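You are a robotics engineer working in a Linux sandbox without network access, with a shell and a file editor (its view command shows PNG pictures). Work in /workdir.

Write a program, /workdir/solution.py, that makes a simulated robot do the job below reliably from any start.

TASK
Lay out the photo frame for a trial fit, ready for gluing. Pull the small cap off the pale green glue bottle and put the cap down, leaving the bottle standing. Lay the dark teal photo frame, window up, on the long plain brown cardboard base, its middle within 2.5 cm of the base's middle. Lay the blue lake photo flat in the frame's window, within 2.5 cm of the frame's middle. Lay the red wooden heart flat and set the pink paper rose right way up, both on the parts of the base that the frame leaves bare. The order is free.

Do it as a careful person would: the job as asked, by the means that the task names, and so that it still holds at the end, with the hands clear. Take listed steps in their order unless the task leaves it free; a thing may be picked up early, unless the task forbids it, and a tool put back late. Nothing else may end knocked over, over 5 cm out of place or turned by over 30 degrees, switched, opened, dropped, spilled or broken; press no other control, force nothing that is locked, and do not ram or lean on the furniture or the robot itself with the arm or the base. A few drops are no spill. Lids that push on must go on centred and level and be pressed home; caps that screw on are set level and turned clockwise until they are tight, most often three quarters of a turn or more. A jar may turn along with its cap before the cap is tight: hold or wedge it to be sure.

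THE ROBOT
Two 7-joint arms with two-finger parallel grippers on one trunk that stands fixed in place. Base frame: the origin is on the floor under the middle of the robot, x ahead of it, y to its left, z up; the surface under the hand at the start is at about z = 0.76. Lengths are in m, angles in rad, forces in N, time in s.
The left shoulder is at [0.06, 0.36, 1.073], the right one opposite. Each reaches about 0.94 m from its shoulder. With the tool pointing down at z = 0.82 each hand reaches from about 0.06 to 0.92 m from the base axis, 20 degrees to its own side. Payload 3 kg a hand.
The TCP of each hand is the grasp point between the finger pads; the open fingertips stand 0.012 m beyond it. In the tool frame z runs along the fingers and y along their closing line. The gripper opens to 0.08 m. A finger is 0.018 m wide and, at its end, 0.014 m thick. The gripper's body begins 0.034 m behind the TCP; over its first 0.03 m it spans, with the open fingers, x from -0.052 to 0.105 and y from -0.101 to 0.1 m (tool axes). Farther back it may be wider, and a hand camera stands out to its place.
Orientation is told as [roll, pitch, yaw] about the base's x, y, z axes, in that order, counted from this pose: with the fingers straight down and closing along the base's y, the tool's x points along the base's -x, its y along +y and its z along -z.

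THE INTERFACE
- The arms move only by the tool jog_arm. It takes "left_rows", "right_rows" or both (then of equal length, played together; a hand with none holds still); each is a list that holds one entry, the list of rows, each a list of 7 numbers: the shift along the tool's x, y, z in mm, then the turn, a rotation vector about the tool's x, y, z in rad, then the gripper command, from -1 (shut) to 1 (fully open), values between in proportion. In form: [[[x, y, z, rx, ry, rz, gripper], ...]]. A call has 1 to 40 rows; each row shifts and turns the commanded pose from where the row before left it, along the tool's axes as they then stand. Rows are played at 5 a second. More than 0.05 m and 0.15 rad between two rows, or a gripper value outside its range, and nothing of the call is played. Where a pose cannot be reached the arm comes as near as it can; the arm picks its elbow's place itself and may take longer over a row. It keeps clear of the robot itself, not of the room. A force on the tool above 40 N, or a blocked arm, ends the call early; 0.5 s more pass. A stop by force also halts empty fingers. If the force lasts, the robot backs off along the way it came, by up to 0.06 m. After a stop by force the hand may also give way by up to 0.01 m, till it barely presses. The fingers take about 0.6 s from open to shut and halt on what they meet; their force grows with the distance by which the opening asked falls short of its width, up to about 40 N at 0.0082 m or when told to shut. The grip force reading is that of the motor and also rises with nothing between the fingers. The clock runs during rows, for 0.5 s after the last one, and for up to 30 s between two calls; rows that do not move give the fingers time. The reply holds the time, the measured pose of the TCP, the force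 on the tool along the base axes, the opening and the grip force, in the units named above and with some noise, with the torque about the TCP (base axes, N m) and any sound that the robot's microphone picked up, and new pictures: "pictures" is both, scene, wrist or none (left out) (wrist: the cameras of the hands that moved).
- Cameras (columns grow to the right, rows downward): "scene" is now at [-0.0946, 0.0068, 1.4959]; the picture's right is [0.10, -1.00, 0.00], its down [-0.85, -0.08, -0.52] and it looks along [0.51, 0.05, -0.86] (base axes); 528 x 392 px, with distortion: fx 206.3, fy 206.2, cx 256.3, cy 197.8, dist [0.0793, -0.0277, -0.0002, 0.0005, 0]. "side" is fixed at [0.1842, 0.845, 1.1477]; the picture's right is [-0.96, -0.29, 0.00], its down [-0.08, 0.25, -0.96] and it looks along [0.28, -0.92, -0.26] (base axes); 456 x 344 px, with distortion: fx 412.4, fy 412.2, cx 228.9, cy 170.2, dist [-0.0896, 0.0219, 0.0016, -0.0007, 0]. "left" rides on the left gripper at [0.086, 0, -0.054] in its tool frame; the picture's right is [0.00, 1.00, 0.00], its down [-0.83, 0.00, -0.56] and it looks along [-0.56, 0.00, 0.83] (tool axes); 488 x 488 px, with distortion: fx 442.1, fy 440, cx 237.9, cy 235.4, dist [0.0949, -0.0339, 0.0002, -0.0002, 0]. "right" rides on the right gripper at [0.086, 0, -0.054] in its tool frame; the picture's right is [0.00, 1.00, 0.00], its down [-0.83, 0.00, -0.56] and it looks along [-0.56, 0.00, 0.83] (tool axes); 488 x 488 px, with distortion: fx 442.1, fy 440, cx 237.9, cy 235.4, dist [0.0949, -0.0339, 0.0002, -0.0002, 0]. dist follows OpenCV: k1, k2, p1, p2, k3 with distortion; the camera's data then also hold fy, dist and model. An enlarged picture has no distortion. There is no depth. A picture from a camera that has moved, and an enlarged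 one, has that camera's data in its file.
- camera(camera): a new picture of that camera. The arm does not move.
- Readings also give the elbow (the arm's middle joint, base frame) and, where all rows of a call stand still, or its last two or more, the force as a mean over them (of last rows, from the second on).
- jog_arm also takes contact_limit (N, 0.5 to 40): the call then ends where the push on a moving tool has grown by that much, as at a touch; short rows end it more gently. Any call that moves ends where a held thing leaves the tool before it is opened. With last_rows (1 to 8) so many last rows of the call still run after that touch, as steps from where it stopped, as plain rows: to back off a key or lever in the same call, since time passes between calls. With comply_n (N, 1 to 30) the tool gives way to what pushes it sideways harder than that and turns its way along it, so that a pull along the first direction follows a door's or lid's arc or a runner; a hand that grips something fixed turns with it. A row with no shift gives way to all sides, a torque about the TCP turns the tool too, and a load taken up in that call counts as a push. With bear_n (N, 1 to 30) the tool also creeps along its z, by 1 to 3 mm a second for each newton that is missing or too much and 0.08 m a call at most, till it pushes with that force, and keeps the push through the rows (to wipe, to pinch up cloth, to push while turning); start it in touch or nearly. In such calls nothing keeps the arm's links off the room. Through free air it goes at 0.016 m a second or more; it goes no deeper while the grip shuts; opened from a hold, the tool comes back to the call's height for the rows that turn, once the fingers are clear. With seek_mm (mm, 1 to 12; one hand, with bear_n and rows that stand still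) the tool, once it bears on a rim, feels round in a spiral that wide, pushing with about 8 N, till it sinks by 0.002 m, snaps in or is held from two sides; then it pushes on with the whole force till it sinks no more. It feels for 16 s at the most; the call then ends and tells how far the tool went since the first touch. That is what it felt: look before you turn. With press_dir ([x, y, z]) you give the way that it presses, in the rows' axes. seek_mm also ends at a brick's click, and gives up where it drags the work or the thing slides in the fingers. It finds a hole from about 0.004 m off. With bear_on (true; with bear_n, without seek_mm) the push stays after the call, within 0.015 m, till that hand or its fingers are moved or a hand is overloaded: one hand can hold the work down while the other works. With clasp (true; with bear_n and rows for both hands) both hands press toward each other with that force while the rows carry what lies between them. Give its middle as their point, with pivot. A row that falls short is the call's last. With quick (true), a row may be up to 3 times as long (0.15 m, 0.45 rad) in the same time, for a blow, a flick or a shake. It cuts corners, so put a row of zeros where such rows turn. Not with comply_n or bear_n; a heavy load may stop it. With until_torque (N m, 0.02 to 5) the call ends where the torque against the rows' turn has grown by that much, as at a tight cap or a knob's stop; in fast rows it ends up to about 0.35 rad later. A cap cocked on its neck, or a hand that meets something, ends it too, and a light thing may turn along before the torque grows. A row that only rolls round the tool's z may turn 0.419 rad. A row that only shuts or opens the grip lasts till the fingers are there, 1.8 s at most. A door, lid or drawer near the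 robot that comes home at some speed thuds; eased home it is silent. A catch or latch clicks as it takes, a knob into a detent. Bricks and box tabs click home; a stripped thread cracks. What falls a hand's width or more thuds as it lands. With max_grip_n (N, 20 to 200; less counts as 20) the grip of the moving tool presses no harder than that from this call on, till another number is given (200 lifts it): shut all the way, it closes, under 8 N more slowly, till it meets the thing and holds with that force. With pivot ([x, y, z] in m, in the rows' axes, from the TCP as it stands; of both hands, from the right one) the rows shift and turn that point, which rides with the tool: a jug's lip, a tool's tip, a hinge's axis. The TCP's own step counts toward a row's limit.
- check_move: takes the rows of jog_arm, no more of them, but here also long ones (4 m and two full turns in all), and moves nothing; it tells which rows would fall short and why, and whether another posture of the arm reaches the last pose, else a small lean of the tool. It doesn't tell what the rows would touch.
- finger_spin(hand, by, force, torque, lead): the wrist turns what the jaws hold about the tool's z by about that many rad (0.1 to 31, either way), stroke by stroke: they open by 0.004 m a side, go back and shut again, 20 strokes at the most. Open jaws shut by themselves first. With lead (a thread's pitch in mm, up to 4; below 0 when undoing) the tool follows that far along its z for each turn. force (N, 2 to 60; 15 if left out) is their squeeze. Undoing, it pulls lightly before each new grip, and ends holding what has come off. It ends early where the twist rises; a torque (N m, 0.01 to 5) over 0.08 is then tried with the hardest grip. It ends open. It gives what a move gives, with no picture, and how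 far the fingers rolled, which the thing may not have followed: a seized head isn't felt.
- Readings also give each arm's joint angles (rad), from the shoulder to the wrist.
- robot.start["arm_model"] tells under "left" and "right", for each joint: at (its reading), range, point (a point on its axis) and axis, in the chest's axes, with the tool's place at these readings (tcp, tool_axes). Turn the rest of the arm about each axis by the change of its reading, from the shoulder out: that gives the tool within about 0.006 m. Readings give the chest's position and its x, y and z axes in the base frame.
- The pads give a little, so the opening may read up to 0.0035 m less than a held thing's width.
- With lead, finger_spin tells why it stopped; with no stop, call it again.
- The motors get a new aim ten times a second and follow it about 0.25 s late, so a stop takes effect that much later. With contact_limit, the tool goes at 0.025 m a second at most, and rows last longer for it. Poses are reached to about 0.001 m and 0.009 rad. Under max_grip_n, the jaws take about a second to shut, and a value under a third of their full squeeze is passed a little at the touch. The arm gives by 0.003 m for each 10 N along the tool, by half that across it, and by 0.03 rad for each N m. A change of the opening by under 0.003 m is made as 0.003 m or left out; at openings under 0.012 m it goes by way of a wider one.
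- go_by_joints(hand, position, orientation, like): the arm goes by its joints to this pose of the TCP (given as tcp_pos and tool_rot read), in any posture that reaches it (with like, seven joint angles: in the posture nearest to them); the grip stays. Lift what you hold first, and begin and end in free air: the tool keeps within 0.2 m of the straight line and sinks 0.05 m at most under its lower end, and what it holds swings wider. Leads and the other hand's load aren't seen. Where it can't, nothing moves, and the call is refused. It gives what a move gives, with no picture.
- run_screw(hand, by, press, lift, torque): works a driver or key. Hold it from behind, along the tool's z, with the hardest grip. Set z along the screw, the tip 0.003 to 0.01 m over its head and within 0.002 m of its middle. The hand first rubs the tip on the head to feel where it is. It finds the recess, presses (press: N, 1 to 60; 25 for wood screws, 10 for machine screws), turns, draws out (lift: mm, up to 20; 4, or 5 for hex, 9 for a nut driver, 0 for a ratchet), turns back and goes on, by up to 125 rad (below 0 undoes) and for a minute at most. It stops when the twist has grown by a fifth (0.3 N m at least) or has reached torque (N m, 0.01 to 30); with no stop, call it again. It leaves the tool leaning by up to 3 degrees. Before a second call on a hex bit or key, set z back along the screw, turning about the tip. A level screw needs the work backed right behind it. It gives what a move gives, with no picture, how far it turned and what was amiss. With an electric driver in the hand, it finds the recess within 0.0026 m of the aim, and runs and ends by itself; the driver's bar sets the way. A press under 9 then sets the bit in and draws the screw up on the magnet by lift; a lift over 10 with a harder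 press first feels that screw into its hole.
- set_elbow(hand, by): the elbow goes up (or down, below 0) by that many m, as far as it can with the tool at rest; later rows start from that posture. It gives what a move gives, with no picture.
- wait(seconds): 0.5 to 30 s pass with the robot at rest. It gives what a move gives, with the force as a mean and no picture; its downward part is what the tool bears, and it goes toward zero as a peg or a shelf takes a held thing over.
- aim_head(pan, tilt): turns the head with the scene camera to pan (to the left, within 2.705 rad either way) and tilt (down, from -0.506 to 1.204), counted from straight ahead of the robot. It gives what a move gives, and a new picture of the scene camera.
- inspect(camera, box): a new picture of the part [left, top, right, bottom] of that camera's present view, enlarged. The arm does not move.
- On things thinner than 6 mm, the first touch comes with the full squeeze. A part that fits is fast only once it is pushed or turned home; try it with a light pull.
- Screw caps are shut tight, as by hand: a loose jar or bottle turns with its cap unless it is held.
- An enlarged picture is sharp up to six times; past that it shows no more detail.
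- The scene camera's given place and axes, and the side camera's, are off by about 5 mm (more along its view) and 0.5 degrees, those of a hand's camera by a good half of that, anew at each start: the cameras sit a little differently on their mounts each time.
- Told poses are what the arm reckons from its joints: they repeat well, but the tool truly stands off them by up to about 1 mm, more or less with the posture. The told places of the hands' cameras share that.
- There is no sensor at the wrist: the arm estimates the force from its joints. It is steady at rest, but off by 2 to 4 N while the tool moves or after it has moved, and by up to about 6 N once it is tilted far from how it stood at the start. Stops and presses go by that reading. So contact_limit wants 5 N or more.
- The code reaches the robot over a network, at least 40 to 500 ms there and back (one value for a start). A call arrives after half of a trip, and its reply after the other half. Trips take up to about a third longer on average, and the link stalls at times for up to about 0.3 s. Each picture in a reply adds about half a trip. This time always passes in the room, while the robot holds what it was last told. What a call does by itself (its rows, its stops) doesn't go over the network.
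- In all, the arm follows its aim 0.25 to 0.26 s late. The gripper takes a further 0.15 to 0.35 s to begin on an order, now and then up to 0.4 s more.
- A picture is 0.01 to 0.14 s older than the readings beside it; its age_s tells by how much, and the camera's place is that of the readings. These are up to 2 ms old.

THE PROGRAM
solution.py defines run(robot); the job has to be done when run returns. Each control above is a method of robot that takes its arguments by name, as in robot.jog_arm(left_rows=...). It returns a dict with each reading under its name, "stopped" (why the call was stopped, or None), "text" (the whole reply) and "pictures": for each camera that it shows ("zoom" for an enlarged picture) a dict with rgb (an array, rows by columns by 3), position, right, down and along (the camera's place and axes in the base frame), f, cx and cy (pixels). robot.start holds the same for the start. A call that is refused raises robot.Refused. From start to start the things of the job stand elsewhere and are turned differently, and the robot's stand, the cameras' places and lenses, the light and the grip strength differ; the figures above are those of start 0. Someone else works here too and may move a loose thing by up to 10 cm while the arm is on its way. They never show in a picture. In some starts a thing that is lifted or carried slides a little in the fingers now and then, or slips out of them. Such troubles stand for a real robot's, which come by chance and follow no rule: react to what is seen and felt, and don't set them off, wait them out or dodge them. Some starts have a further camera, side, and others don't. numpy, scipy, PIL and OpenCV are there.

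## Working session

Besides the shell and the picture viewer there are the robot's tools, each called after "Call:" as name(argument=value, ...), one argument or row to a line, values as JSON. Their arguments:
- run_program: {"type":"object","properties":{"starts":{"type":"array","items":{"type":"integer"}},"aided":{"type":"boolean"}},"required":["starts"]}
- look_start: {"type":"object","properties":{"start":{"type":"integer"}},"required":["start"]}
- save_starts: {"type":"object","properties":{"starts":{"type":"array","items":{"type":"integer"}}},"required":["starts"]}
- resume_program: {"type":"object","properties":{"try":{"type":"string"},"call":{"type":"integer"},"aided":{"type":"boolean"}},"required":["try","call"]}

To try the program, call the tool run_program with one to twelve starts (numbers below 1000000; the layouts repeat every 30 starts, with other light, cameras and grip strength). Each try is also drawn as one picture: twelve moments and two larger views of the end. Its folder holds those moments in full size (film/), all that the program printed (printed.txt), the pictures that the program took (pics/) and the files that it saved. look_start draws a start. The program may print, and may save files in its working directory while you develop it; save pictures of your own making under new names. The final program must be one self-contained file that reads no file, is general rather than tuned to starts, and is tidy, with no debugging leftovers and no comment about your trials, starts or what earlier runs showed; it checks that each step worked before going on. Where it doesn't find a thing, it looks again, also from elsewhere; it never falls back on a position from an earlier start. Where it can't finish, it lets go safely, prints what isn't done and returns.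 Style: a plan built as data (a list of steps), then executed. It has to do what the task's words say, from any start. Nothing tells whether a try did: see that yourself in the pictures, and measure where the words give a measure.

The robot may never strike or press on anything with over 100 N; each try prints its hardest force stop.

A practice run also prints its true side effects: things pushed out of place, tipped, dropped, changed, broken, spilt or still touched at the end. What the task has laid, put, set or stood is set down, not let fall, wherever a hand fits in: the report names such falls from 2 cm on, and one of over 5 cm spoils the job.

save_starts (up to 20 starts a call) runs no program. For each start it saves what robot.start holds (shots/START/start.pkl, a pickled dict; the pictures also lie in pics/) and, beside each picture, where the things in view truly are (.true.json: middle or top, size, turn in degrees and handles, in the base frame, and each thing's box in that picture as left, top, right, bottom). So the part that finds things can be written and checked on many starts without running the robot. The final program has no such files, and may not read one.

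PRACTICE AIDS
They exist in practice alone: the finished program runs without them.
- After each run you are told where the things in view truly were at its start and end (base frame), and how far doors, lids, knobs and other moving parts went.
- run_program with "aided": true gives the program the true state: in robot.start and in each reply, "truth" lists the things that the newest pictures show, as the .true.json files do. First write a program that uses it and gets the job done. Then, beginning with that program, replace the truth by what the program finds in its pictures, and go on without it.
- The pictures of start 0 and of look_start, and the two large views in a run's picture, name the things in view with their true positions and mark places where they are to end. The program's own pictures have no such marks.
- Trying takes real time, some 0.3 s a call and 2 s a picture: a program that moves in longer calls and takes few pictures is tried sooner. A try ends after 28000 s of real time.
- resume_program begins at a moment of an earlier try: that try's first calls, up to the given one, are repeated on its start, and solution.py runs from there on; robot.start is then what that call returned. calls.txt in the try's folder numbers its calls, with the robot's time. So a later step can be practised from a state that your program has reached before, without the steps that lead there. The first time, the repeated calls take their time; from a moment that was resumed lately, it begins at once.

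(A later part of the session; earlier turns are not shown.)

```bash
cd /workdir && ls -la . src dev && wc -l src/*.py && cat dev/mka.sh && cat src/a_head.py src/b_arm.py src/c_hand.py
```

```text
.:
total 180
drwxr-xr-x  8 agent agent  4096 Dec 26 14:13 .
drwxr-xr-x 22 root  root   4096 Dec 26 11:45 ..
drwxr-xr-x  2 agent agent  4096 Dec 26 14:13 dev
-rw-r--r--  1 agent agent 69244 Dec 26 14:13 final.py
-rw-r--r--  1 agent agent   770 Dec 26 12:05 mont.py
drwxr-xr-x  2 agent agent  4096 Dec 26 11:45 pics
drwxr-xr-x 24 agent agent  4096 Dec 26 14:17 runs
drwxr-xr-x 42 agent agent  4096 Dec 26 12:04 shots
-rw-r--r--  1 agent agent 73202 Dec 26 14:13 solution.py
drwxr-xr-x  2 agent agent  4096 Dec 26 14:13 src
drwxr-xr-x  3 agent agent  4096 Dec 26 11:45 start0
-rw-r--r--  1 agent agent  1204 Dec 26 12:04 tab.py

dev:
total 140
drwxr-xr-x 2 agent agent 4096 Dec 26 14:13 .
drwxr-xr-x 8 agent agent 4096 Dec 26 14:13 ..
-rw-r--r-- 1 agent agent 4432 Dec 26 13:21 aided.py
-rw-r--r-- 1 agent agent 1586 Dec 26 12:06 e1.py
-rw-r--r-- 1 agent agent 1973 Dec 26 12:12 e2.py
-rw-r--r-- 1 agent agent 1237 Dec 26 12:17 e3.py
-rw-r--r-- 1 agent agent  936 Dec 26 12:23 e4.py
-rw-r--r-- 1 agent agent 2240 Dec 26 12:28 e5.py
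-rw-r--r-- 1 agent agent 1494 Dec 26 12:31 e6.py
-rw-r--r-- 1 agent agent 1641 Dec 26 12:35 e7.py
-rw-r--r-- 1 agent agent 1289 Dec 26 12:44 e8.py
-rw-r--r-- 1 agent agent 1023 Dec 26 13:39 e9.py
-rw-r--r-- 1 agent agent 1309 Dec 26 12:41 kin0.py
-rw-r--r-- 1 agent agent 1057 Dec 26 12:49 lay.py
-rwxr-xr-x 1 agent agent   61 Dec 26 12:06 mk.sh
-rw-r--r-- 1 agent agent  408 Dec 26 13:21 mk2.sh
-rw-r--r-- 1 agent agent  117 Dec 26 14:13 mka.sh
-rw-r--r-- 1 agent agent  373 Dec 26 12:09 mm.py
-rw-r--r-- 1 agent agent 6100 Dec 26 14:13 mock.py
-rw-r--r-- 1 agent agent 1377 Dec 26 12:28 p.py
-rw-r--r-- 1 agent agent 3602 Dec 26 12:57 plan0.py
-rw-r--r-- 1 agent agent  644 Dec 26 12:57 plan1.py
-rw-r--r-- 1 agent agent 1393 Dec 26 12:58 plan2.py
-rw-r--r-- 1 agent agent 1522 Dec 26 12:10 rect.py
-rw-r--r-- 1 agent agent  693 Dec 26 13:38 shots.py
-rw-r--r-- 1 agent agent 3958 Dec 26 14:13 spy.py
-rw-r--r-- 1 agent agent 3670 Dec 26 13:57 stats.py
-rw-r--r-- 1 agent agent  277 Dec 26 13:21 sub.py
-rw-r--r-- 1 agent agent 1002 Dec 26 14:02 v0.py
-rw-r--r-- 1 agent agent 1946 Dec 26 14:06 v1.py
-rw-r--r-- 1 agent agent  703 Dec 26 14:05 v2.py
-rw-r--r-- 1 agent agent  965 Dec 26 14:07 v3.py
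-rw-r--r-- 1 agent agent 3564 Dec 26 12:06 xlib.py

src:
total 88
drwxr-xr-x 2 agent agent  4096 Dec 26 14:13 .
drwxr-xr-x 8 agent agent  4096 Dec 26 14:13 ..
-rw-r--r-- 1 agent agent  3563 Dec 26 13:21 a_head.py
-rw-r--r-- 1 agent agent  8692 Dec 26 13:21 b_arm.py
-rw-r--r-- 1 agent agent  4758 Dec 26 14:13 c_hand.py
-rw-r--r-- 1 agent agent 15332 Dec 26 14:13 d_vision.py
-rw-r--r-- 1 agent agent 12053 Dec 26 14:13 e_job.py
-rw-r--r-- 1 agent agent 22606 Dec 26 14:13 f_work.py
-rw-r--r-- 1 agent agent  2240 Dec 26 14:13 g_plan.py
  126 src/a_head.py
  152 src/b_arm.py
  104 src/c_hand.py
  257 src/d_vision.py
  218 src/e_job.py
  442 src/f_work.py
   52 src/g_plan.py
 1351 total
cd /workdir; cat src/[a-g]_*.py > final.py; cat final.py dev/spy.py "$@" > solution.py; python3 -c "import solution"
"""Trial fit of a photo frame: uncap the glue, then lay heart, rose, frame and photo on the base.

The head camera finds the things and a hand camera measures each one just before it is taken.
Lengths are in metres, angles in radians, and places in the robot's base frame.
"""
from collections import namedtuple
from itertools import product

import cv2
import numpy as np
from scipy import ndimage, optimize
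from scipy.spatial.transform import Rotation

DEG = np.pi / 180
UP = np.array([0.0, 0.0, 1.0])
TABLE = 0.76
TRAVEL_HEIGHT = 0.97

# Length, width and height of the things.
SIZE = {
    'base': (0.235, 0.088, 0.010),
    'frame': (0.154, 0.110, 0.010),
    'photo': (0.097, 0.064, 0.001),
    'heart': (0.029, 0.032, 0.004),
    'rose': (0.025, 0.025, 0.012),
    'bottle': (0.039, 0.039, 0.132),
    'cap': (0.015, 0.015, 0.023),
}
WINDOW = (0.111, 0.070)
WINDOW_FLOOR = 0.004
CAP_SEAT = 0.109

# The hand, in tool axes.
OPEN = 0.08
FINGERTIP = 0.012
FINGER_HALF_WIDTH = 0.009
FINGER_THICKNESS = 0.014
CAMERA_PLACE = np.array([0.086, 0.0, -0.054])
CAMERA_AXIS = np.array([-0.5625, 0.0, 0.8268])
TOOL_AT_REST = np.diag([-1.0, 1.0, -1.0])

Pose = namedtuple('Pose', 'at axes')
Thing = namedtuple('Thing', 'at yaw')  # the middle of its underside, and the way its length points
Box = namedtuple('Box', 'at yaw length width top')


class Setback(Exception):
    """A try at a step did not work out; the step may be tried again."""


# ---------------------------------------------------------------- geometry

def turned(vector):
    return Rotation.from_rotvec(vector).as_matrix()


def flat(angle):
    return np.array([np.cos(angle), np.sin(angle), 0.0])


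def bearing(vector):
    return np.arctan2(vector[1], vector[0])


def wrap(angle, period=2 * np.pi):
    return (angle + period / 2) % period - period / 2


def apart(a, b):
    return np.hypot(a[0] - b[0], a[1] - b[1])


def at_height(point, z):
    return np.array([point[0], point[1], z])


def tool(heading, dip=90 * DEG, roll=0.0):
    """Tool axes: fingers along heading, dipped below level; with no roll the camera is on top."""
    z = np.cos(dip) * flat(heading) - np.sin(dip) * UP
    x = np.sin(dip) * flat(heading) + np.cos(dip) * UP
    return np.column_stack([x, np.cross(z, x), z]) @ turned([0, 0, roll])


def shifted(pose, vector):
    return Pose(pose.at + vector, pose.axes)


def raised(pose, z):
    return Pose(at_height(pose.at, max(z, pose.at[2])), pose.axes)


def backed(pose, distance):
    return shifted(pose, -distance * pose.axes[:, 2])


def carried(pose, start, end):
    """Where a hand that holds a thing at start has to be for the thing to be at end."""
    spin = turned((end.yaw - start.yaw) * UP)
    return Pose(end.at + spin @ (pose.at - start.at), spin @ pose.axes)


def to_world(thing, local):
    return thing.at + np.asarray(local) @ turned(thing.yaw * UP).T


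def to_local(thing, points):
    return (np.asarray(points) - thing.at) @ turned(thing.yaw * UP)


def box_of(name, thing):
    length, width, height = SIZE[name]
    return Box(thing.at, thing.yaw, length, width, thing.at[2] + height)


def box_gap(box, points):
    """Signed distance of points from a box that reaches down to the floor."""
    local = to_local(box, points)
    out = np.stack([np.abs(local[..., 0]) - box.length / 2, np.abs(local[..., 1]) - box.width / 2,
                    np.asarray(points)[..., 2] - box.top])
    return np.linalg.norm(np.maximum(out, 0), axis=0) + np.minimum(out.max(0), 0)


def lattice(*axes):
    return np.array(list(product(*axes)), float)


# ---------------------------------------------------------------- arm model and choice of routes

# Points on the skin of the hand without its fingers: body, side block and camera.
HAND_SKIN = np.vstack([
    lattice([-0.022, 0.022], np.linspace(-0.1, 0.1, 11), [-0.037]),
    lattice([-0.032, 0.032], np.linspace(-0.102, 0.102, 9), [-0.07, -0.11]),
    lattice([-0.052], [-0.017, 0, 0.017], [-0.035, -0.07]),
    lattice([0.055, 0.083, 0.108], [-0.013, 0.013], [-0.05, -0.08])])
FINGER_SKIN = lattice([-0.009, 0.009], np.linspace(-0.058, 0.058, 5), [0.012])
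LINK_RADII = np.array([0.045, 0.05, 0.055, 0.06, 0.06, 0.06, 0.06, 0.06, 0.07])

Option = namedtuple('Option', 'poses cost note', defaults=(0.0, None))
Route = namedtuple('Route', 'poses note joints straight merit')


class Arm:
    """Kinematics of one arm, for many postures at once."""

    def __init__(self, model, chest):
        self.rest = np.array(model['at'])
        self.low, self.high = np.array(model['range']).T
        self.points = np.array(model['point']) + chest
        self.axes = np.array(model['axis']) / np.linalg.norm(model['axis'], axis=1)[:, None]
        self.cross = [np.cross(np.eye(3), axis) for axis in self.axes]
        self.tcp = np.array(model['tcp']) + chest
        self.tool_axes = np.array(model['tool_axes']).T
        self.shoulder = self.points[0]
        self.seeds = np.random.default_rng(0).uniform(
            [-1.6, -0.3, -1.6, 0.9, -2.6, 0.3, -3.3], [1.6, 1.2, 1.6, 2.4, 2.6, 2.4, 1.8], (14, 7))

    def forward(self, joints):
        """TCP, tool axes, joint points and joint axes of each posture."""
        spin, shift = np.tile(np.eye(3), (len(joints), 1, 1)), np.zeros((len(joints), 3))
        points, axes = [], []
        for angle, point, axis, cross in zip((joints - self.rest).T, self.points, self.axes, self.cross):
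            points.append(spin @ point + shift)
            axes.append(spin @ axis)
            angle = angle[:, None, None]
            spin = spin @ (np.eye(3) + np.sin(angle) * cross + (1 - np.cos(angle)) * (cross @ cross))
            shift = points[-1] - spin @ point
        return spin @ self.tcp + shift, spin @ self.tool_axes, np.stack(points, 1), np.stack(axes, 1)

    def follow(self, joints, goal, centring=0.0):
        """One least-motion step toward the goal poses; also gives the miss before the step."""
        at, axes, points, spins = self.forward(joints)
        turn = Rotation.from_matrix(goal.axes @ axes.transpose(0, 2, 1)).as_rotvec()
        miss = np.hstack([goal.at - at, 0.3 * turn])
        rates = np.concatenate([np.cross(spins, at[:, None] - points), 0.3 * spins], 2)
        drift = -centring * ((2 * joints - self.high - self.low) / (self.high - self.low)) ** 3
        wanted = (miss - np.einsum('nj,njk->nk', drift, rates))[..., None]
        for _ in range(2):
            square = rates.transpose(0, 2, 1) @ rates + 1e-5 * np.eye(6)
            step = drift + (rates @ np.linalg.solve(square, wanted))[..., 0]
            stopped = ((joints <= self.low) & (step < 0)) | ((joints >= self.high) & (step > 0))
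            if not stopped.any():
                break
            rates[stopped] = 0
        step /= np.maximum(1, np.abs(step).max(1, keepdims=True) / 0.4)
        return np.clip(joints + step, self.low, self.high), np.linalg.norm(miss, axis=1)

    def links(self, joints):
        """Middles of balls of LINK_RADII that cover wrist, forearm and elbow."""
        at, axes, points, spins = self.forward(joints)
        elbow, wrist, sideways = points[:, 3], points[:, 4], 0.065 * spins[:, 5]
        behind = [at - back * axes[:, :, 2] for back in (0.125, 0.165, 0.215)]
        forearm = [wrist + part * (elbow - wrist) for part in (0.3, 0.6, 1.0)]
        return np.stack([*behind, wrist - sideways / 2, wrist, wrist + sideways, *forearm], 1)

    def ease(self, joints, room):
        """How well each posture keeps off joint stops, full stretch and the room: 1 is well, 0 not at all."""
        stops = np.minimum(joints - self.low, self.high - joints).min(1)
        links = self.links(joints)
        gap = np.minimum(room.gap(links, targets=False), room.robot_gap(links)) - LINK_RADII
        return np.min([0.05 + stops / 0.3, (joints[:, 3] - 0.5) / 0.3, gap.min(1) / 0.02], axis=0)

    def track(self, joints, path, room, hand_ease):
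        """Follows straight moves between poses as the controller does; gives the end and the least ease."""
        least = np.ones(len(joints))
        for start, end in zip(path, path[1:]):
            turn = Rotation.from_matrix(start.axes.transpose(0, 2, 1) @ end.axes).as_rotvec()
            count = int(1 + max(np.abs(end.at - start.at).max() / 0.04, np.abs(turn).max() / 0.2))
            for part in np.arange(1, count + 1) / count:
                goal = Pose(start.at + part * (end.at - start.at), start.axes @ turned(part * turn))
                for _ in range(3):
                    joints, miss = self.follow(joints, goal)
                least = np.min([least, self.ease(joints, room), hand_ease(goal), 2 - miss / 0.001], axis=0)
        return joints, least

    def swings(self, now, goals, room):
        """Postures for each goal pose, and the ease of going to them by the joints."""
        rows = np.repeat(np.arange(len(goals.at)), len(self.seeds))
        joints = np.tile(self.seeds, (len(goals.at), 1))
        for count in range(45):
            joints, miss = self.follow(joints, Pose(goals.at[rows], goals.axes[rows]), centring=0.25 * (count < 38))
        ease = np.where(miss < 0.0005, 1.0, -1.0)
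        for part in np.linspace(0.1, 1, 10):
            between = now + part * (joints - now)
            ease = np.min([ease, self.ease(between, room), room.travel_ease(Pose(*self.forward(between)[:2]))], axis=0)
        return rows, joints, ease

    def choose(self, now, options, room, swing=False):
        """The best of some routes of equal length, or None; it begins by a straight move or a swing of the joints."""
        def spread(rows):
            return [Pose(np.array([options[i].poses[k].at for i in rows]),
                         np.array([options[i].poses[k].axes for i in rows]))
                    for k in range(len(options[0].poses))]

        rows = np.arange(len(options))
        here, firsts = np.tile(now, (len(rows), 1)), spread(rows)[0]
        joints, ease = self.track(here, [Pose(*self.forward(here)[:2]), firsts], room, room.travel_ease)
        if swing:
            rows, joints, ease = map(np.concatenate, zip((rows, joints, ease), self.swings(now, firsts, room)))
        straight = np.arange(len(rows)) < len(options)
        rows, joints, straight, ease = (values[ease > 0] for values in (rows, joints, straight, ease))
        if len(rows):
            ease = np.minimum(ease, self.track(joints, spread(rows), room, room.work_ease)[1])
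        if not np.any(ease > 0):
            return None
        costs = np.array([option.cost for option in options])
        merit = np.where(ease > 0, ease - costs[rows] + costs.min(), -np.inf)
        best = np.argmax(merit - 0.1 * ~straight - 0.03 * np.abs(joints - now).sum(1))
        return Route(options[rows[best]].poses, options[rows[best]].note, joints[best], straight[best], merit[best])


class Room:
    """What an arm has to keep clear of: furniture, things, the head's mast and the other arm."""

    PLATFORM = Box(np.array([-0.14, 0.0, 0.0]), 0.0, 0.6, 0.96, 0.74)
    MAST = Box(np.array([-0.13, 0.0, 0.0]), 0.0, 0.16, 0.16, 1.6)

    def __init__(self, edge, boxes, targets, balls, radii):
        self.boxes = [self.PLATFORM, self.MAST, Box(np.array([edge + 1, 0, 0]), 0.0, 2.0, 3.0, TABLE), *boxes]
        self.targets, self.balls, self.radii = targets, balls, radii

    def gap(self, points, targets=True):
        return np.min([box_gap(box, points) for box in self.boxes + (self.targets if targets else [])], axis=0)

    def robot_gap(self, points):
        square = (points ** 2).sum(-1)[..., None] + (self.balls ** 2).sum(-1) - 2 * points @ self.balls.T
        return (np.sqrt(np.maximum(square, 0)) - self.radii).min(-1)

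    def travel_ease(self, poses):
        """On the way the whole hand keeps well off everything."""
        skin = poses.at[:, None] + np.vstack([HAND_SKIN, FINGER_SKIN]) @ poses.axes.transpose(0, 2, 1)
        return (np.minimum(self.gap(skin), self.robot_gap(skin)).min(1) - 0.01) / 0.015

    def work_ease(self, poses):
        """At work the body of the hand keeps just off everything but what it is to carry."""
        skin = poses.at[:, None] + HAND_SKIN @ poses.axes.transpose(0, 2, 1)
        return np.minimum(self.gap(skin, targets=False), self.robot_gap(skin)).min(1) / 0.01


# ---------------------------------------------------------------- moving a hand

class Hand:
    """One arm of the robot, with its latest readings."""

    def __init__(self, robot, side):
        self.robot, self.side, self.reading = robot, side, robot.start
        self.arm = Arm(robot.start['arm_model'][side], np.array(robot.start['chest position']))
        self.asked = OPEN
        self.camera_error = np.zeros(3)

    @property
    def pose(self):
        turn = Rotation.from_euler('xyz', self.reading[self.side + '_tool_rot']).as_matrix()
        return Pose(np.array(self.reading[self.side + '_tcp_pos']), turn @ TOOL_AT_REST)

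    @property
    def joints(self):
        return np.array(self.reading[self.side + '_joint angles'])

    @property
    def opening(self):
        return self.reading[self.side + '_opening']

    def is_at(self, pose, distance=0.008, angle=4 * DEG):
        turn = Rotation.from_matrix(self.pose.axes.T @ pose.axes).magnitude()
        return np.linalg.norm(self.pose.at - pose.at) < distance and turn < angle

    def balls(self):
        """Middles and radii of balls that cover this arm and its hand."""
        skin = self.pose.at + HAND_SKIN @ self.pose.axes.T
        return np.vstack([self.arm.links(self.joints[None])[0], skin]), np.r_[LINK_RADII, [0.005] * len(skin)]

    def send(self, rows, **options):
        """Plays rows with the grip as last asked; gives the reason for a stop, if there was one."""
        rows = [[*map(float, row), float(np.clip(2 * self.asked / OPEN - 1, -1, 1))] for row in rows]
        for first in range(0, len(rows), 40):
            self.reading = self.robot.jog_arm(**{self.side + '_rows': [rows[first:first + 40]]}, **options)
            if self.reading['stopped']:
                break
        return self.reading['stopped']

    def play(self, poses, step, **options):
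        rows, (at, axes) = [], self.pose
        for goal in poses:
            turn = Rotation.from_matrix(axes.T @ goal.axes).as_rotvec()
            count = int(1 + max(np.linalg.norm(goal.at - at) / step, np.linalg.norm(turn) / min(0.14, 6 * step + 0.03)))
            for _ in range(count):
                rows.append([*(1000 * (goal.at - at) @ axes / count), *(turn / count)])
                axes = axes @ turned(turn / count)
            at = goal.at
        return self.send(rows, **options)

    def move(self, *poses, step=0.04):
        """Goes through free air, in rows of at most the given length."""
        stop = self.play(poses, step)
        if stop or not self.is_at(poses[-1]):
            raise Setback(f'the {self.side} hand did not get there: {stop or "it fell short"}')

    def feel(self, pose, step=0.0012):
        """Goes slowly toward a pose; tells whether it met something. A touch well short of it has to be felt twice."""
        met = None
        for _ in range(4):
            if not self.play([pose], step, contact_limit=6):
                return False
            if met is not None and np.linalg.norm(self.pose.at - met) < 0.0015:
                break
            met = self.pose.at
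            short = np.linalg.norm(pose.at - met)
            if short < 0.004:
                break
            self.play([shifted(self.pose, 0.003 * (met - pose.at) / short)], 0.003)
        return True

    def jaws(self, width, force=200):
        self.asked = width
        self.send([[0] * 6] * (2 if width else 4), max_grip_n=force)

    def begin(self, options, room):
        """Picks the best of some routes and goes to its first pose, from above if there is no good straight way."""
        route = self.arm.choose(self.joints, options, room)
        if route and route.merit > 0.85:
            self.move(route.poses[0])
            return route
        if self.pose.at[2] < TRAVEL_HEIGHT - 0.01:
            self.play([raised(self.pose, TRAVEL_HEIGHT)], 0.04)
        options = [option._replace(poses=[raised(option.poses[0], TRAVEL_HEIGHT), *option.poses]) for option in options]
        route = self.arm.choose(self.joints, options, room, swing=True)
        if route is None:
            raise Setback(f'no clear way for the {self.side} arm')
        above = route.poses[0]
        if not route.straight:
            self.reading = self.robot.go_by_joints(
                hand=self.side, position=above.at.tolist(), like=route.joints.tolist(),
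                orientation=Rotation.from_matrix(above.axes @ TOOL_AT_REST).as_euler('xyz').tolist())
        self.move(*route.poses[:2])
        return route._replace(poses=route.poses[1:])

    def picture(self):
        picture = dict(self.robot.camera(camera=self.side)['pictures'][self.side])
        picture['position'] = picture['position'] + self.pose.axes @ self.camera_error
        return picture
```

```bash
cd /workdir && cat src/d_vision.py
```

```text
# ---------------------------------------------------------------- seeing

FINGERS_IN_VIEW = 0.27  # a hand camera's picture is used down to this tangent; the fingers lie below
PHOTO_PRINT = (0.091, 0.058)  # the picture inside the photo's white margin
COLLAR_HEIGHT = 0.102  # the bottle is known by its purple collar
PATCH = {'heart': (0.027, 0.031), 'rose': (0.023, 0.026), 'bottle': (0.022, 0.029)}  # sides of the coloured patch
LEAST_SCORE = {'base': 0.45, 'frame': 0.5, 'photo': 0.25, 'heart': 0.55, 'rose': 0.5, 'bottle': 0.35}

Outline = namedtuple('Outline', 'thing sides scale')  # how much of each side shows, and seen size over true size


def ramp(values, none, full):
    return np.clip((values - none) / (full - none), 0, 1)


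def smooth(layer, cells):
    return cv2.blur(cv2.blur(layer.astype(np.float32), (int(cells) | 1,) * 2), (int(cells) | 1,) * 2)


# How much a colour looks like each thing: log red and blue against green, and log green, all against the table's.
LOOKS = {
    'frame': lambda red, blue, light: ramp(red, -0.1, -0.22) * ramp(blue - red, 0.15, 0.28) * ramp(light, -0.55, -0.85),
    'base': lambda red, blue, light: ramp(red - blue, 0.14, 0.26) * ramp(blue, -0.06, -0.14) * ramp(red, -0.02, 0.04)
                                     * ramp(red, 0.4, 0.3) * ramp(light, -1.1, -0.8),
    'photo': lambda red, blue, light: ramp(blue - red, 0.08, 0.24) * ramp(light + blue, -1.0, -0.75) - ramp(blue, -0.15, -0.3),
    'heart': lambda red, blue, light: ramp(red, 0.3, 0.55) * ramp(blue, -0.12, 0.0),
    'rose': lambda red, blue, light: ramp(red, 0.08, 0.18) * ramp(blue, -0.1, -0.02) * ramp(red - blue, 0.02, 0.1),
    'bottle': lambda red, blue, light: ramp(red, 0.0, 0.06) * ramp(blue, 0.02, 0.08) * ramp(red - blue, 0.16, 0.08)
                                       * ramp(light, -0.4, -0.8),
    'glue': lambda red, blue, light: ramp(red, -0.01, -0.05) * ramp(red + blue, -0.05, -0.12),
}


def pixels_of(picture, points):
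    """Columns and rows at which a picture shows points."""
    local = (points - picture['position']) @ np.array([picture['right'], picture['down'], picture['along']]).T
    x, y = (local[..., k] / np.maximum(local[..., 2], 0.001) for k in (0, 1))
    k1, k2, p1, p2, k3 = picture.get('dist', np.zeros(5))
    square = np.minimum(x * x + y * y, 2.5)
    radial = 1 + square * (k1 + square * (k2 + square * k3))
    return (picture['cx'] + picture['f'] * (x * radial + 2 * p1 * x * y + p2 * (square + 2 * x * x)),
            picture['cy'] + picture.get('fy', picture['f']) * (y * radial + p1 * (square + 2 * y * y) + 2 * p2 * x * y))


class View:
    """Pictures from one place, redrawn as a square-celled chart of the table's plane."""

    def __init__(self, pictures, middle, span, step, lowest=np.inf):
        self.eye, self.step = pictures[0]['position'], step
        self.origin = np.asarray(middle[:2]) - span / 2
        cells = np.arange(int(span / step)) * step
        self.places = np.stack(np.broadcast_arrays(self.origin[0] + cells[:, None], self.origin[1] + cells, TABLE), -1)
        total, weights = 0, 0
        for picture in pictures:
            height, width = picture['rgb'].shape[:2]
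            column, row = (values.astype(np.float32) for values in pixels_of(picture, self.places))
            last = min(height - 1, picture['cy'] + lowest * picture['f'])
            weight = np.maximum(np.min([column, width - 1 - column, row, last - row], axis=0), 0)
            colours = cv2.GaussianBlur(picture['rgb'].astype(np.float32), (0, 0), 0.8)
            total = total + weight[..., None] * np.log(cv2.remap(colours, column, row, cv2.INTER_LINEAR) + 8)
            weights = weights + weight
        self.seen = weights > 0
        self.logs = total / np.maximum(weights, 1e-6)[..., None]
        self.tint = None

    def balance(self, edge):
        """Tells colours apart from that of the bare table nearby, which changes with the light."""
        tint = self.logs - self.logs[..., 1:2] * np.float32([1, 0, 1])
        tint = tint[..., [0, 2, 1]]
        table = self.seen & (self.places[..., 0] > edge + 0.005) & (self.places[..., 0] < edge + 0.75)
        table = table if table.sum() > 1000 else self.seen
        low, high = np.percentile(tint[table][:, 2], [65, 95])
        white = np.median(tint[table & (tint[..., 2] >= low) & (tint[..., 2] <= high)], axis=0)
        self.tint = tint - white
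        for _ in range(3):
            bare = table & (np.abs(self.tint[..., :2]).max(-1) < 0.05) & (self.tint[..., 2] > -0.35)
            self.tint = tint - white - smooth((tint - white) * bare[..., None], 90) / (smooth(bare, 90) + 0.01)[..., None]
        return self

    def like(self, name):
        return (LOOKS[name](*np.moveaxis(self.tint, -1, 0)) * self.seen).astype(np.float32)

    def scale(self, z):
        """How much larger things at a height are drawn on the chart."""
        return (self.eye[2] - TABLE) / (self.eye[2] - z)

    def place(self, cell, z):
        """The point at a height that a cell of the chart shows."""
        drawn = self.origin + self.step * np.asarray(cell)
        return at_height(self.eye[:2] + (drawn - self.eye[:2]) / self.scale(z), z)

    def at_level(self, z):
        """The points at a height that all the cells show."""
        return self.eye + (self.places - self.eye) / self.scale(z)

    def sample(self, layer, points, outside=np.nan):
        """What a layer of the chart holds where it shows points."""
        drawn = self.eye[:2] + (points[..., :2] - self.eye[:2]) * self.scale(points[..., 2:])
        cells = np.moveaxis((drawn - self.origin) / self.step, -1, 0)
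        return ndimage.map_coordinates(layer.astype(np.float32), cells, order=1, cval=outside)

    def covered(self, box, margin):
        """The cells that show a box, or come within a margin of it."""
        levels = np.linspace(box.top, TABLE, int((box.top - TABLE) / 0.015) + 2)
        return np.any([box_gap(box, self.at_level(z)) < margin for z in levels], axis=0)

    def best_box(self, evidence, known, allowed, size, z, yaws):
        """Where a level rectangle is best filled with evidence and has none beside it: score, middle and yaw."""
        layers = np.dstack([evidence * known, known, allowed]).astype(np.float32)
        shrink = max(1, int(min(size) / self.step / 16))
        count = len(layers) // shrink
        layers = cv2.resize(layers[:count * shrink, :count * shrink], (count, count), interpolation=cv2.INTER_AREA)
        length, width = (np.array(size) * self.scale(z) / self.step / shrink).round().astype(int)
        rim, best = max(2, width // 5), (-1.0, None, 0.0)
        for yaw in yaws:
            warp = cv2.getRotationMatrix2D((count / 2, count / 2), -yaw / DEG, 1) + [[0, 0, count // 4], [0, 0, count // 4]]
            spun = cv2.warpAffine(layers, warp, (count * 3 // 2,) * 2)
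            means = [cv2.blur(spun[..., :2], (across | 1, along | 1), borderType=cv2.BORDER_CONSTANT)
                     for along, across in ((length, width), (rim, width), (length, rim))]
            inside, ends, sides = (mean[..., 0] / np.maximum(mean[..., 1], 0.45) for mean in means)
            beside = [np.roll(np.maximum(mean, 0), way * (extent // 2 + rim), axis) for way in (-1, 1)
                      for axis, (mean, extent) in enumerate(((ends, length), (sides, width)))]
            score = inside - 0.7 * np.max(beside, axis=0) - 0.3 * np.mean(beside, axis=0)
            score = np.where(spun[..., 2] > 0.5, score * (0.7 + 0.3 * means[0][..., 1]), -1)
            row, column = np.unravel_index(np.argmax(score), score.shape)
            if score[row, column] > best[0]:
                cell = (cv2.invertAffineTransform(warp) @ [column, row, 1])[::-1]
                best = score[row, column], self.place((cell + 0.5) * shrink - 0.5, z), yaw
        return best

    def snap(self, layer, guess, size, depth=0.0, reach=0.006):
        """Fits a level rectangle to the line where a layer falls off.

        A solid one of some depth shows its lower edge on the sides that face the camera.
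        """
        normals = np.repeat([[1, 0, 0], [-1, 0, 0], [0, 1, 0], [0, -1, 0]], 12, axis=0)
        tangents = np.cross(UP, normals)
        along = np.tile(np.linspace(-0.42, 0.42, 12), 4) * (np.abs(tangents[:, :2]) @ size)
        outline = normals * [*size, 0] / 2 + along[:, None] * tangents
        levers = np.column_stack([normals[:, :2], -along, np.abs(normals[:, :2]) / 2])
        layer = np.where(self.seen, layer, np.nan)
        for reach in (reach, 0.6 * reach, 0.5 * reach):
            facing = ((to_local(guess, self.eye) - outline) * normals).sum(1) > 0
            offsets = np.arange(-reach - 0.001, reach + 0.00101, 0.00025)
            local = ((outline - depth * facing[:, None] * UP)[:, None, None] + offsets[:, None, None] * normals[:, None, None]
                     + np.linspace(-0.003, 0.003, 7)[:, None] * tangents[:, None, None])
            profile = self.sample(layer, to_world(guess, local)).mean(2)
            fall = np.nan_to_num(profile[:, :-8] - profile[:, 8:])
            peak = fall.max(1, keepdims=True)
            crest = np.maximum(fall - 0.7 * peak, 0) * (np.abs(np.arange(fall.shape[1]) - fall.argmax(1)[:, None]) < 8)
            miss = crest @ offsets[4:-4] / (crest.sum(1) + 1e-9)
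            clear = ramp(peak[:, 0], 0.03, 0.15)
            fit = optimize.least_squares(lambda x: np.r_[clear * (levers @ x - miss), 0.05 * x[:2], 0.005 * x[2], 0.3 * x[3:]],
                                         np.zeros(5), loss='cauchy', f_scale=0.0008, x_scale=[1, 1, 20, 1, 1]).x
            guess = Thing(to_world(guess, [*fit[:2], 0]), guess.yaw + fit[2])
        sides = (clear * (np.abs(levers @ fit - miss) < 0.0015)).reshape(4, -1).mean(1)
        return Outline(guess, sides, 1 + fit[3:].sum() / sum(size))

    def patches(self, evidence, z):
        """Middle at a height, and short and long side, of each patch of evidence with its hollows filled."""
        solid = (smooth(evidence, 0.0015 / self.step) > 0.5).astype(np.uint8)
        for contour in cv2.findContours(solid, cv2.RETR_EXTERNAL, cv2.CHAIN_APPROX_SIMPLE)[0]:
            hull = cv2.convexHull(contour)
            moments = cv2.moments(hull)
            if moments['m00'] > 6:
                sides = (np.sort(cv2.minAreaRect(hull)[1]) + 1) * self.step / self.scale(z)
                yield self.place(np.array([moments['m01'], moments['m10']]) / moments['m00'], z), sides

    def table_edge(self, start, end, ys):
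        """The first x, coming toward the robot, at which the colour changes all along the table's front; or None."""
        xs = np.arange(start, end, -self.step / 2)
        points = lattice(xs, ys, [TABLE]).reshape(len(xs), len(ys), 3)
        colours = np.dstack([self.sample(np.where(self.seen, self.logs[..., k], np.nan), points) for k in range(3)])
        change = np.percentile(np.nan_to_num(np.abs(colours[8:] - colours[:-8]).max(-1)), 35, axis=1)
        if change.max() < 0.06:
            return None
        first = np.argmax(change >= 0.06)
        crest = np.maximum(change[first:first + 14] - 0.7 * change[first:first + 14].max(), 0)
        return xs[first + 4] - self.step / 2 * (crest @ np.arange(len(crest))) / crest.sum()

    def free_space(self, edge, boxes):
        """A layer that tells how far each place is from anything on the table but these boxes."""
        odd = self.seen & (self.places[..., 0] > edge + 0.02) & (np.abs(self.tint[..., :2]).max(-1) > 0.18)
        for box in boxes:
            odd &= ~self.covered(box, 0.015)
        return ndimage.distance_transform_edt(~ndimage.binary_opening(odd)) * self.step


def hand_view(picture):
    """The chart of a hand camera's picture, about as fine as the picture."""
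    distance = (TABLE - picture['position'][2]) / picture['along'][2]
    step = 1.1 * distance / picture['f']
    return View([picture], picture['position'] + distance * picture['along'], 560 * step, step, FINGERS_IN_VIEW)


def heart_shape(points):
    """Which points lie on a heart whose lobes point along x."""
    x, y = points[..., 0], np.abs(points[..., 1])
    return (np.hypot(x - 0.0063, y - 0.0078) < 0.0082) | ((x < 0.0063) & (y < np.minimum(x + 0.0145, 0.014)))


def spot(view, name, allowed, z, cover=()):
    """Where a thing that lies at about a height is best seen among the allowed cells: a score, and the thing."""
    evidence = view.like(name)
    if name in PATCH:
        found = [(0.0, None)]
        for middle, sides in view.patches(evidence * allowed, z + (COLLAR_HEIGHT if name == 'bottle' else SIZE[name][2] / 2)):
            score = np.prod(np.minimum(sides / PATCH[name], PATCH[name] / sides))
            around = middle + lattice(*[np.linspace(-0.008, 0.008, 7)] * 2, [0])
            if name == 'rose':
                score *= np.percentile(view.sample(view.tint[..., 0], around, 0), 70) < 0.55
            elif name == 'bottle':
                score *= ramp(view.sample(view.like('glue'), around - 0.025 * UP, 0).mean(), 0.05, 0.25)
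            found.append((score, Thing(at_height(middle, z), 0.0)))
        return max(found, key=lambda item: item[0])
    known = view.seen
    for box in cover:
        known = known & ~view.covered(box, 0.002)
    size = PHOTO_PRINT if name == 'photo' else SIZE[name][:2]
    score, middle, yaw = view.best_box(evidence, known, allowed, size, z + SIZE[name][2], np.arange(0, 180, 6) * DEG)
    return score, middle if middle is None else Thing(at_height(middle, z), yaw)


def refine(view, name, thing):
    """Measures a spotted thing closely; gives None where its outline does not show well enough."""
    z, height = thing.at[2], SIZE[name][2]
    if name == 'heart':
        evidence, points = view.like(name), lattice(*[np.linspace(-0.02, 0.02, 41)] * 2, [height / 2])
        hearts = [Thing(thing.at - 0.0017 * flat(yaw), yaw) for yaw in np.arange(0, 360, 3) * DEG]
        return min(hearts, key=lambda heart: np.abs(view.sample(evidence, to_world(heart, points), 0) - heart_shape(points)).sum())
    if name in PATCH:
        return thing
    top = thing._replace(at=thing.at + height * UP)
    if name == 'photo':
        outline = view.snap(-view.logs[..., 0], top, PHOTO_PRINT)
        if outline.sides[:2].max() < 0.6 or outline.sides[2:].min() < 0.25:
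            return None
    else:
        outline = view.snap(view.like(name), top, SIZE[name][:2], height, reach=0.008)
    return Thing(at_height(outline.thing.at, z), outline.thing.yaw)


def window_outline(view, frame):
    """The rim of the frame's window, which need not be cut in its very middle."""
    return view.snap(-view.logs.mean(-1), frame._replace(at=frame.at + SIZE['frame'][2] * UP), WINDOW, reach=0.004)


def survey_pictures(robot):
    """Enlarged pictures of the head camera that cover the table."""
    whole = robot.aim_head(pan=0.0, tilt=0.82)['pictures']['scene']
    height, width = whole['rgb'].shape[:2]
    pictures = []
    for xs, ys in product(((0.13, 0.6), (0.58, 1.25)), ((-0.6, 0.02), (-0.02, 0.58))):
        corners = np.column_stack(pixels_of(whole, lattice(xs, ys, [TABLE]))).clip(0, [width - 1, height - 1])
        box = [int(value) for value in (*corners.min(0), *corners.max(0))]
        pictures.append(robot.inspect(camera='scene', box=box)['pictures']['zoom'])
    return pictures
```

```bash
cd /workdir && cat src/e_job.py
```

```text
# ---------------------------------------------------------------- knowing where the things are

VIEW_DISTANCE = {'base': 0.36, 'frame': 0.26, 'photo': 0.22, 'heart': 0.18, 'rose': 0.18, 'bottle': 0.27}
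SEEN_WITH = {'base': ('frame', 'heart', 'rose'), 'frame': ('photo',)}
THINGS = ('frame', 'base', 'photo', 'heart', 'rose', 'bottle')  # the frame comes first, as it may hide the base
ROUND = np.arange(-180, 180, 30) * DEG


def view_of(name, thing, axes):
    """The pose with these tool axes from which the hand camera has a thing in its middle."""
    middle = thing.at + UP * SIZE[name][2] / 2
    return Pose(middle - axes @ (CAMERA_PLACE + VIEW_DISTANCE[name] * CAMERA_AXIS), axes)


def leanings(heading, place, shoulder):
    """Upright tool axes and, for a place far from or close to the shoulder, leaning ones; with their costs."""
    outward, reach = np.sign(np.cos(heading - bearing(place - shoulder))), apart(place, shoulder)
    leans = [0, 12, 24] if reach > 0.73 else [0, -12] if reach < 0.33 else [0]
    return [(tool(heading, (90 - outward * lean) * DEG), abs(lean) / 40) for lean in leans]


def views_of(name, thing, hand, headings=ROUND):
    return [Option([view_of(name, thing, axes)], cost) for heading in headings
            for axes, cost in leanings(heading, thing.at, hand.arm.shoulder)]


class Bench:
    """What is known of the table and the things on it, and the ways of finding out."""

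    def __init__(self, robot):
        self.robot = robot
        self.left, self.right = Hand(robot, 'left'), Hand(robot, 'right')
        self.things = {}
        self.edge = Room.PLATFORM.at[0] + Room.PLATFORM.length / 2
        self.chart = self.free_space = None
        self.head_error = np.zeros(3)
        self.cameras_trued = self.bottle_held = False
        self.window = None  # its outline, in the frame's own axes
        self.photo_play = -np.inf  # how far the photo keeps inside the window's rim
        self.poor_views = []

    def room(self, hand, target=None):
        other = self.right if hand is self.left else self.left
        boxes = {name: box_of(name, thing) for name, thing in self.things.items()}
        targets = [boxes.pop(target)] if target in boxes else []
        return Room(self.edge, list(boxes.values()), targets, *other.balls())

    def space(self, points, *without):
        """How far places on the table are from clutter and from the known things."""
        ground = np.asarray(points) * [1, 1, 0]
        gaps = [box_gap(box_of(name, thing), ground) for name, thing in self.things.items() if name not in without]
        return np.min([self.chart.sample(self.free_space, ground + TABLE * UP - self.head_error, 0), *gaps], axis=0)

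    def lying(self, name, place, yaw):
        """A thing at a place, at the height of what it would lie on there."""
        ground, height = at_height(place, 0), TABLE
        base, frame = self.things.get('base'), self.things.get('frame')
        if name not in ('base', 'bottle') and base and box_gap(box_of('base', base), ground) < 0:
            height += SIZE['base'][2]
        if name not in ('base', 'bottle', 'frame') and frame and box_gap(box_of('frame', frame), ground) < 0:
            inside = np.all(np.abs(to_local(frame, ground)[:2]) < np.array(WINDOW) / 2)
            height = frame.at[2] + (WINDOW_FLOOR if inside else SIZE['frame'][2])
        return Thing(at_height(place, height), yaw)

    def parking(self):
        """The hands that are not yet clear of the table, each with its place of rest."""
        places = [(hand, Pose(np.array([0.42, side * 0.45, 1.15]), TOOL_AT_REST))
                  for hand, side in ((self.right, -1), (self.left, 1))]
        return [(hand, place) for hand, place in places if not hand.is_at(place)]

    def park(self):
        for hand, place in self.parking():
            if not (hand is self.left and self.bottle_held):
                hand.begin([Option([place])], self.room(hand))

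    def spotted(self, view, name, allowed):
        """A thing as a chart shows it among the allowed cells, or None."""
        z = self.things[name].at[2] if name in self.things else TABLE
        cover = [box_of('frame', self.things['frame'])] if name == 'base' and 'frame' in self.things else []
        places = view.at_level(z + SIZE[name][2])
        on_table = (places[..., 0] > self.edge - 0.02) & (places[..., 0] < 1.05) & (places[..., 1] < 0.48)
        score, thing = spot(view, name, view.seen & on_table & allowed(places), z, cover)
        if score < LEAST_SCORE[name]:
            return None
        level = self.lying(name, thing.at, thing.yaw).at[2]
        return thing._replace(at=view.eye + (thing.at - view.eye) * view.scale(z) / view.scale(level))

    def survey(self, ruled_out=()):
        """Looks for all missing things with the head camera, but not at places that are ruled out."""
        self.park()
        pictures = [{**picture, 'position': picture['position'] + self.head_error} for picture in survey_pictures(self.robot)]
        view = View(pictures, [0.7, 0.0], 1.25, 0.002)
        if self.chart is None:
            self.edge = view.table_edge(0.6, 0.14, np.linspace(-0.3, 0.3, 61)) or self.edge
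        view.balance(self.edge)
        for name in THINGS:
            thing = self.things.get(name) or self.spotted(view, name, lambda places: np.all(
                [np.linalg.norm((places - place)[..., :2], axis=-1) > 0.04 for place in ruled_out], axis=0))
            if thing:
                self.things[name] = thing
        if self.chart is None:
            self.chart = view
            self.free_space = view.free_space(self.edge, [box_of(*item) for item in self.things.items()])

    def find(self, name, ruled_out=()):
        """Looks for a missing thing with the head camera, then with a hand camera from over several parts of the table."""
        if name not in self.things:
            self.survey(ruled_out)
        hand, side = (self.left, 1) if name == 'bottle' else (self.right, -1)
        for out, across in ((0.4, 0.03), (0.4, 0.3), (0.15, 0.3), (0.15, 0.03), (0.3, -0.15), (0.3, 0.15)):
            if name in self.things:
                return
            station = Thing(np.array([self.edge + out, side * across, TABLE]), 0.0)
            hand.begin(self.shunning(views_of('base', station, hand)), self.room(hand))
            self.measure(hand, name)
        if name not in self.things:
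            self.poor_views.append(hand.pose.axes)
            raise Setback(f'the {name} was not found')

    def see(self, view, name):
        """Measures a thing near where it was, or anywhere in the chart if it is missing; tells whether it shows."""
        old = self.things.get(name)
        thing = self.spotted(view, name, lambda places: old is None or np.linalg.norm(places - old.at, axis=-1) < 0.2)
        thing = thing and refine(view, name, thing)
        if thing and old and name not in PATCH:
            thing = thing._replace(yaw=old.yaw + wrap(thing.yaw - old.yaw, np.pi))
        if thing:
            self.things[name] = thing
        return bool(thing)

    def measure(self, hand, name):
        """Measures a thing, and what lies on it, in a new picture of a hand camera; tells whether all of them show."""
        view = hand_view(hand.picture()).balance(self.edge)
        reach = SIZE[name][0] / 2 + 0.01
        along = [other for other in SEEN_WITH.get(name, ()) if {name, other} <= set(self.things)
                 and apart(self.things[other].at, self.things[name].at) < reach]
        self.unseen = [other for other in THINGS if other in (name, *along) and not self.see(view, other)]
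        if name == 'frame' and not self.unseen:
            frame = self.things['frame']
            if not along:
                outline = window_outline(view, frame)
                self.window = outline._replace(thing=Thing(to_local(frame, outline.thing.at), 0.0))
            self.photo_play = self.play_in_window() if along else -np.inf
        return not self.unseen

    def window_floor(self):
        frame = self.things['frame']
        return Thing(to_world(frame, at_height(self.window.thing.at if self.window else [0, 0], WINDOW_FLOOR)), frame.yaw)

    def play_in_window(self):
        corners = to_world(self.things['photo'], lattice([-0.5, 0.5], [-0.5, 0.5], [0]) * SIZE['photo'])
        return np.min(np.array(WINDOW) / 2 - np.abs(to_local(self.window_floor(), corners)[:, :2]))

    def shunning(self, options):
        """Makes routes dearer that begin with a view from which something did not show or did not work."""
        def dislike(axes):
            return sum(0.7 for poor in self.poor_views if (poor @ CAMERA_AXIS) @ (axes @ CAMERA_AXIS) > np.cos(28 * DEG))

        return [option._replace(cost=option.cost + dislike(option.poses[0].axes)) for option in options]

    def sight(self, hand, name, options_for):
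        """Looks at a thing from the start of the best route to it; gives that route as it suits what was seen."""
        ruled_out, misses = [], 0
        for _ in range(7):
            self.find(name, ruled_out)
            hand.asked = OPEN
            hand.begin(self.shunning(options_for(self.things[name])), self.room(hand, name))
            if self.measure(hand, name):
                near = [option for option in options_for(self.things[name]) if hand.is_at(option.poses[0], 0.035, 20 * DEG)]
                route = hand.arm.choose(hand.joints, near, self.room(hand, name)) if near else None
                if route:
                    return route
                continue
            self.poor_views.append(hand.pose.axes)
            misses += 1
            if misses % 2 == 0 or name == 'bottle':
                lost = {other: self.things.pop(other) for other in self.unseen}
                ruled_out += [lost[name].at] if name in lost and misses > 2 else []
        raise Setback(f'there was no good view of the {name}')

    def look(self, name, headings=ROUND):
        self.sight(self.right, name, lambda thing: views_of(name, thing, self.right, headings))
        return self.things[name]

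    def look_at_edge(self):
        """Measures the table's front edge from above, where nothing hangs before it."""
        hand = self.right
        hand.begin(views_of('frame', Thing(np.array([self.edge, 0.02, TABLE]), 0.0), hand, [0.0]), self.room(hand))
        edge = hand_view(hand.picture()).table_edge(self.edge + 0.05, self.edge - 0.05, np.linspace(-0.07, 0.11, 61))
        if edge is None:
            raise Setback("the table's edge did not show")
        self.edge = edge

    def true_cameras(self):
        """Finds how far the right hand's and the head's camera are off their given places, from two views of the frame."""
        hand = self.right
        self.find('frame')
        surveyed, frames, effects, heights = self.things['frame'], [], [], []
        for heading in (90 * DEG, -90 * DEG):
            frames.append(self.look('frame', [heading]))
            axes, eye = hand.pose.axes, hand.pose.at + hand.pose.axes @ CAMERA_PLACE
            ray = frames[-1].at - eye
            effects.append((axes - np.outer(ray, axes[2]) / ray[2])[:2])
            heights.append([*axes[2], -ray[2] * (1 / self.window.scale - 1)])
        height = np.mean(heights, axis=0)
        error = np.linalg.solve(np.vstack([effects[0] - effects[1], height[:3]]), [*(frames[1].at - frames[0].at)[:2], height[3]])
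        if np.linalg.norm(np.cross(error, CAMERA_AXIS)) > 0.011 or abs(frames[1].yaw - frames[0].yaw) > 2 * DEG:
            raise Setback('the two views of the frame do not agree')
        hand.camera_error = error
        frame = frames[1]._replace(at=frames[1].at + np.r_[effects[1] @ error, 0])
        if apart(frame.at, surveyed.at) < 0.03:
            self.head_error = at_height(frame.at - surveyed.at, 0)
            self.edge += self.head_error[0]
            self.things = {name: thing._replace(at=thing.at + self.head_error) for name, thing in self.things.items()}
        self.things['frame'] = frame
        self.cameras_trued = True
```

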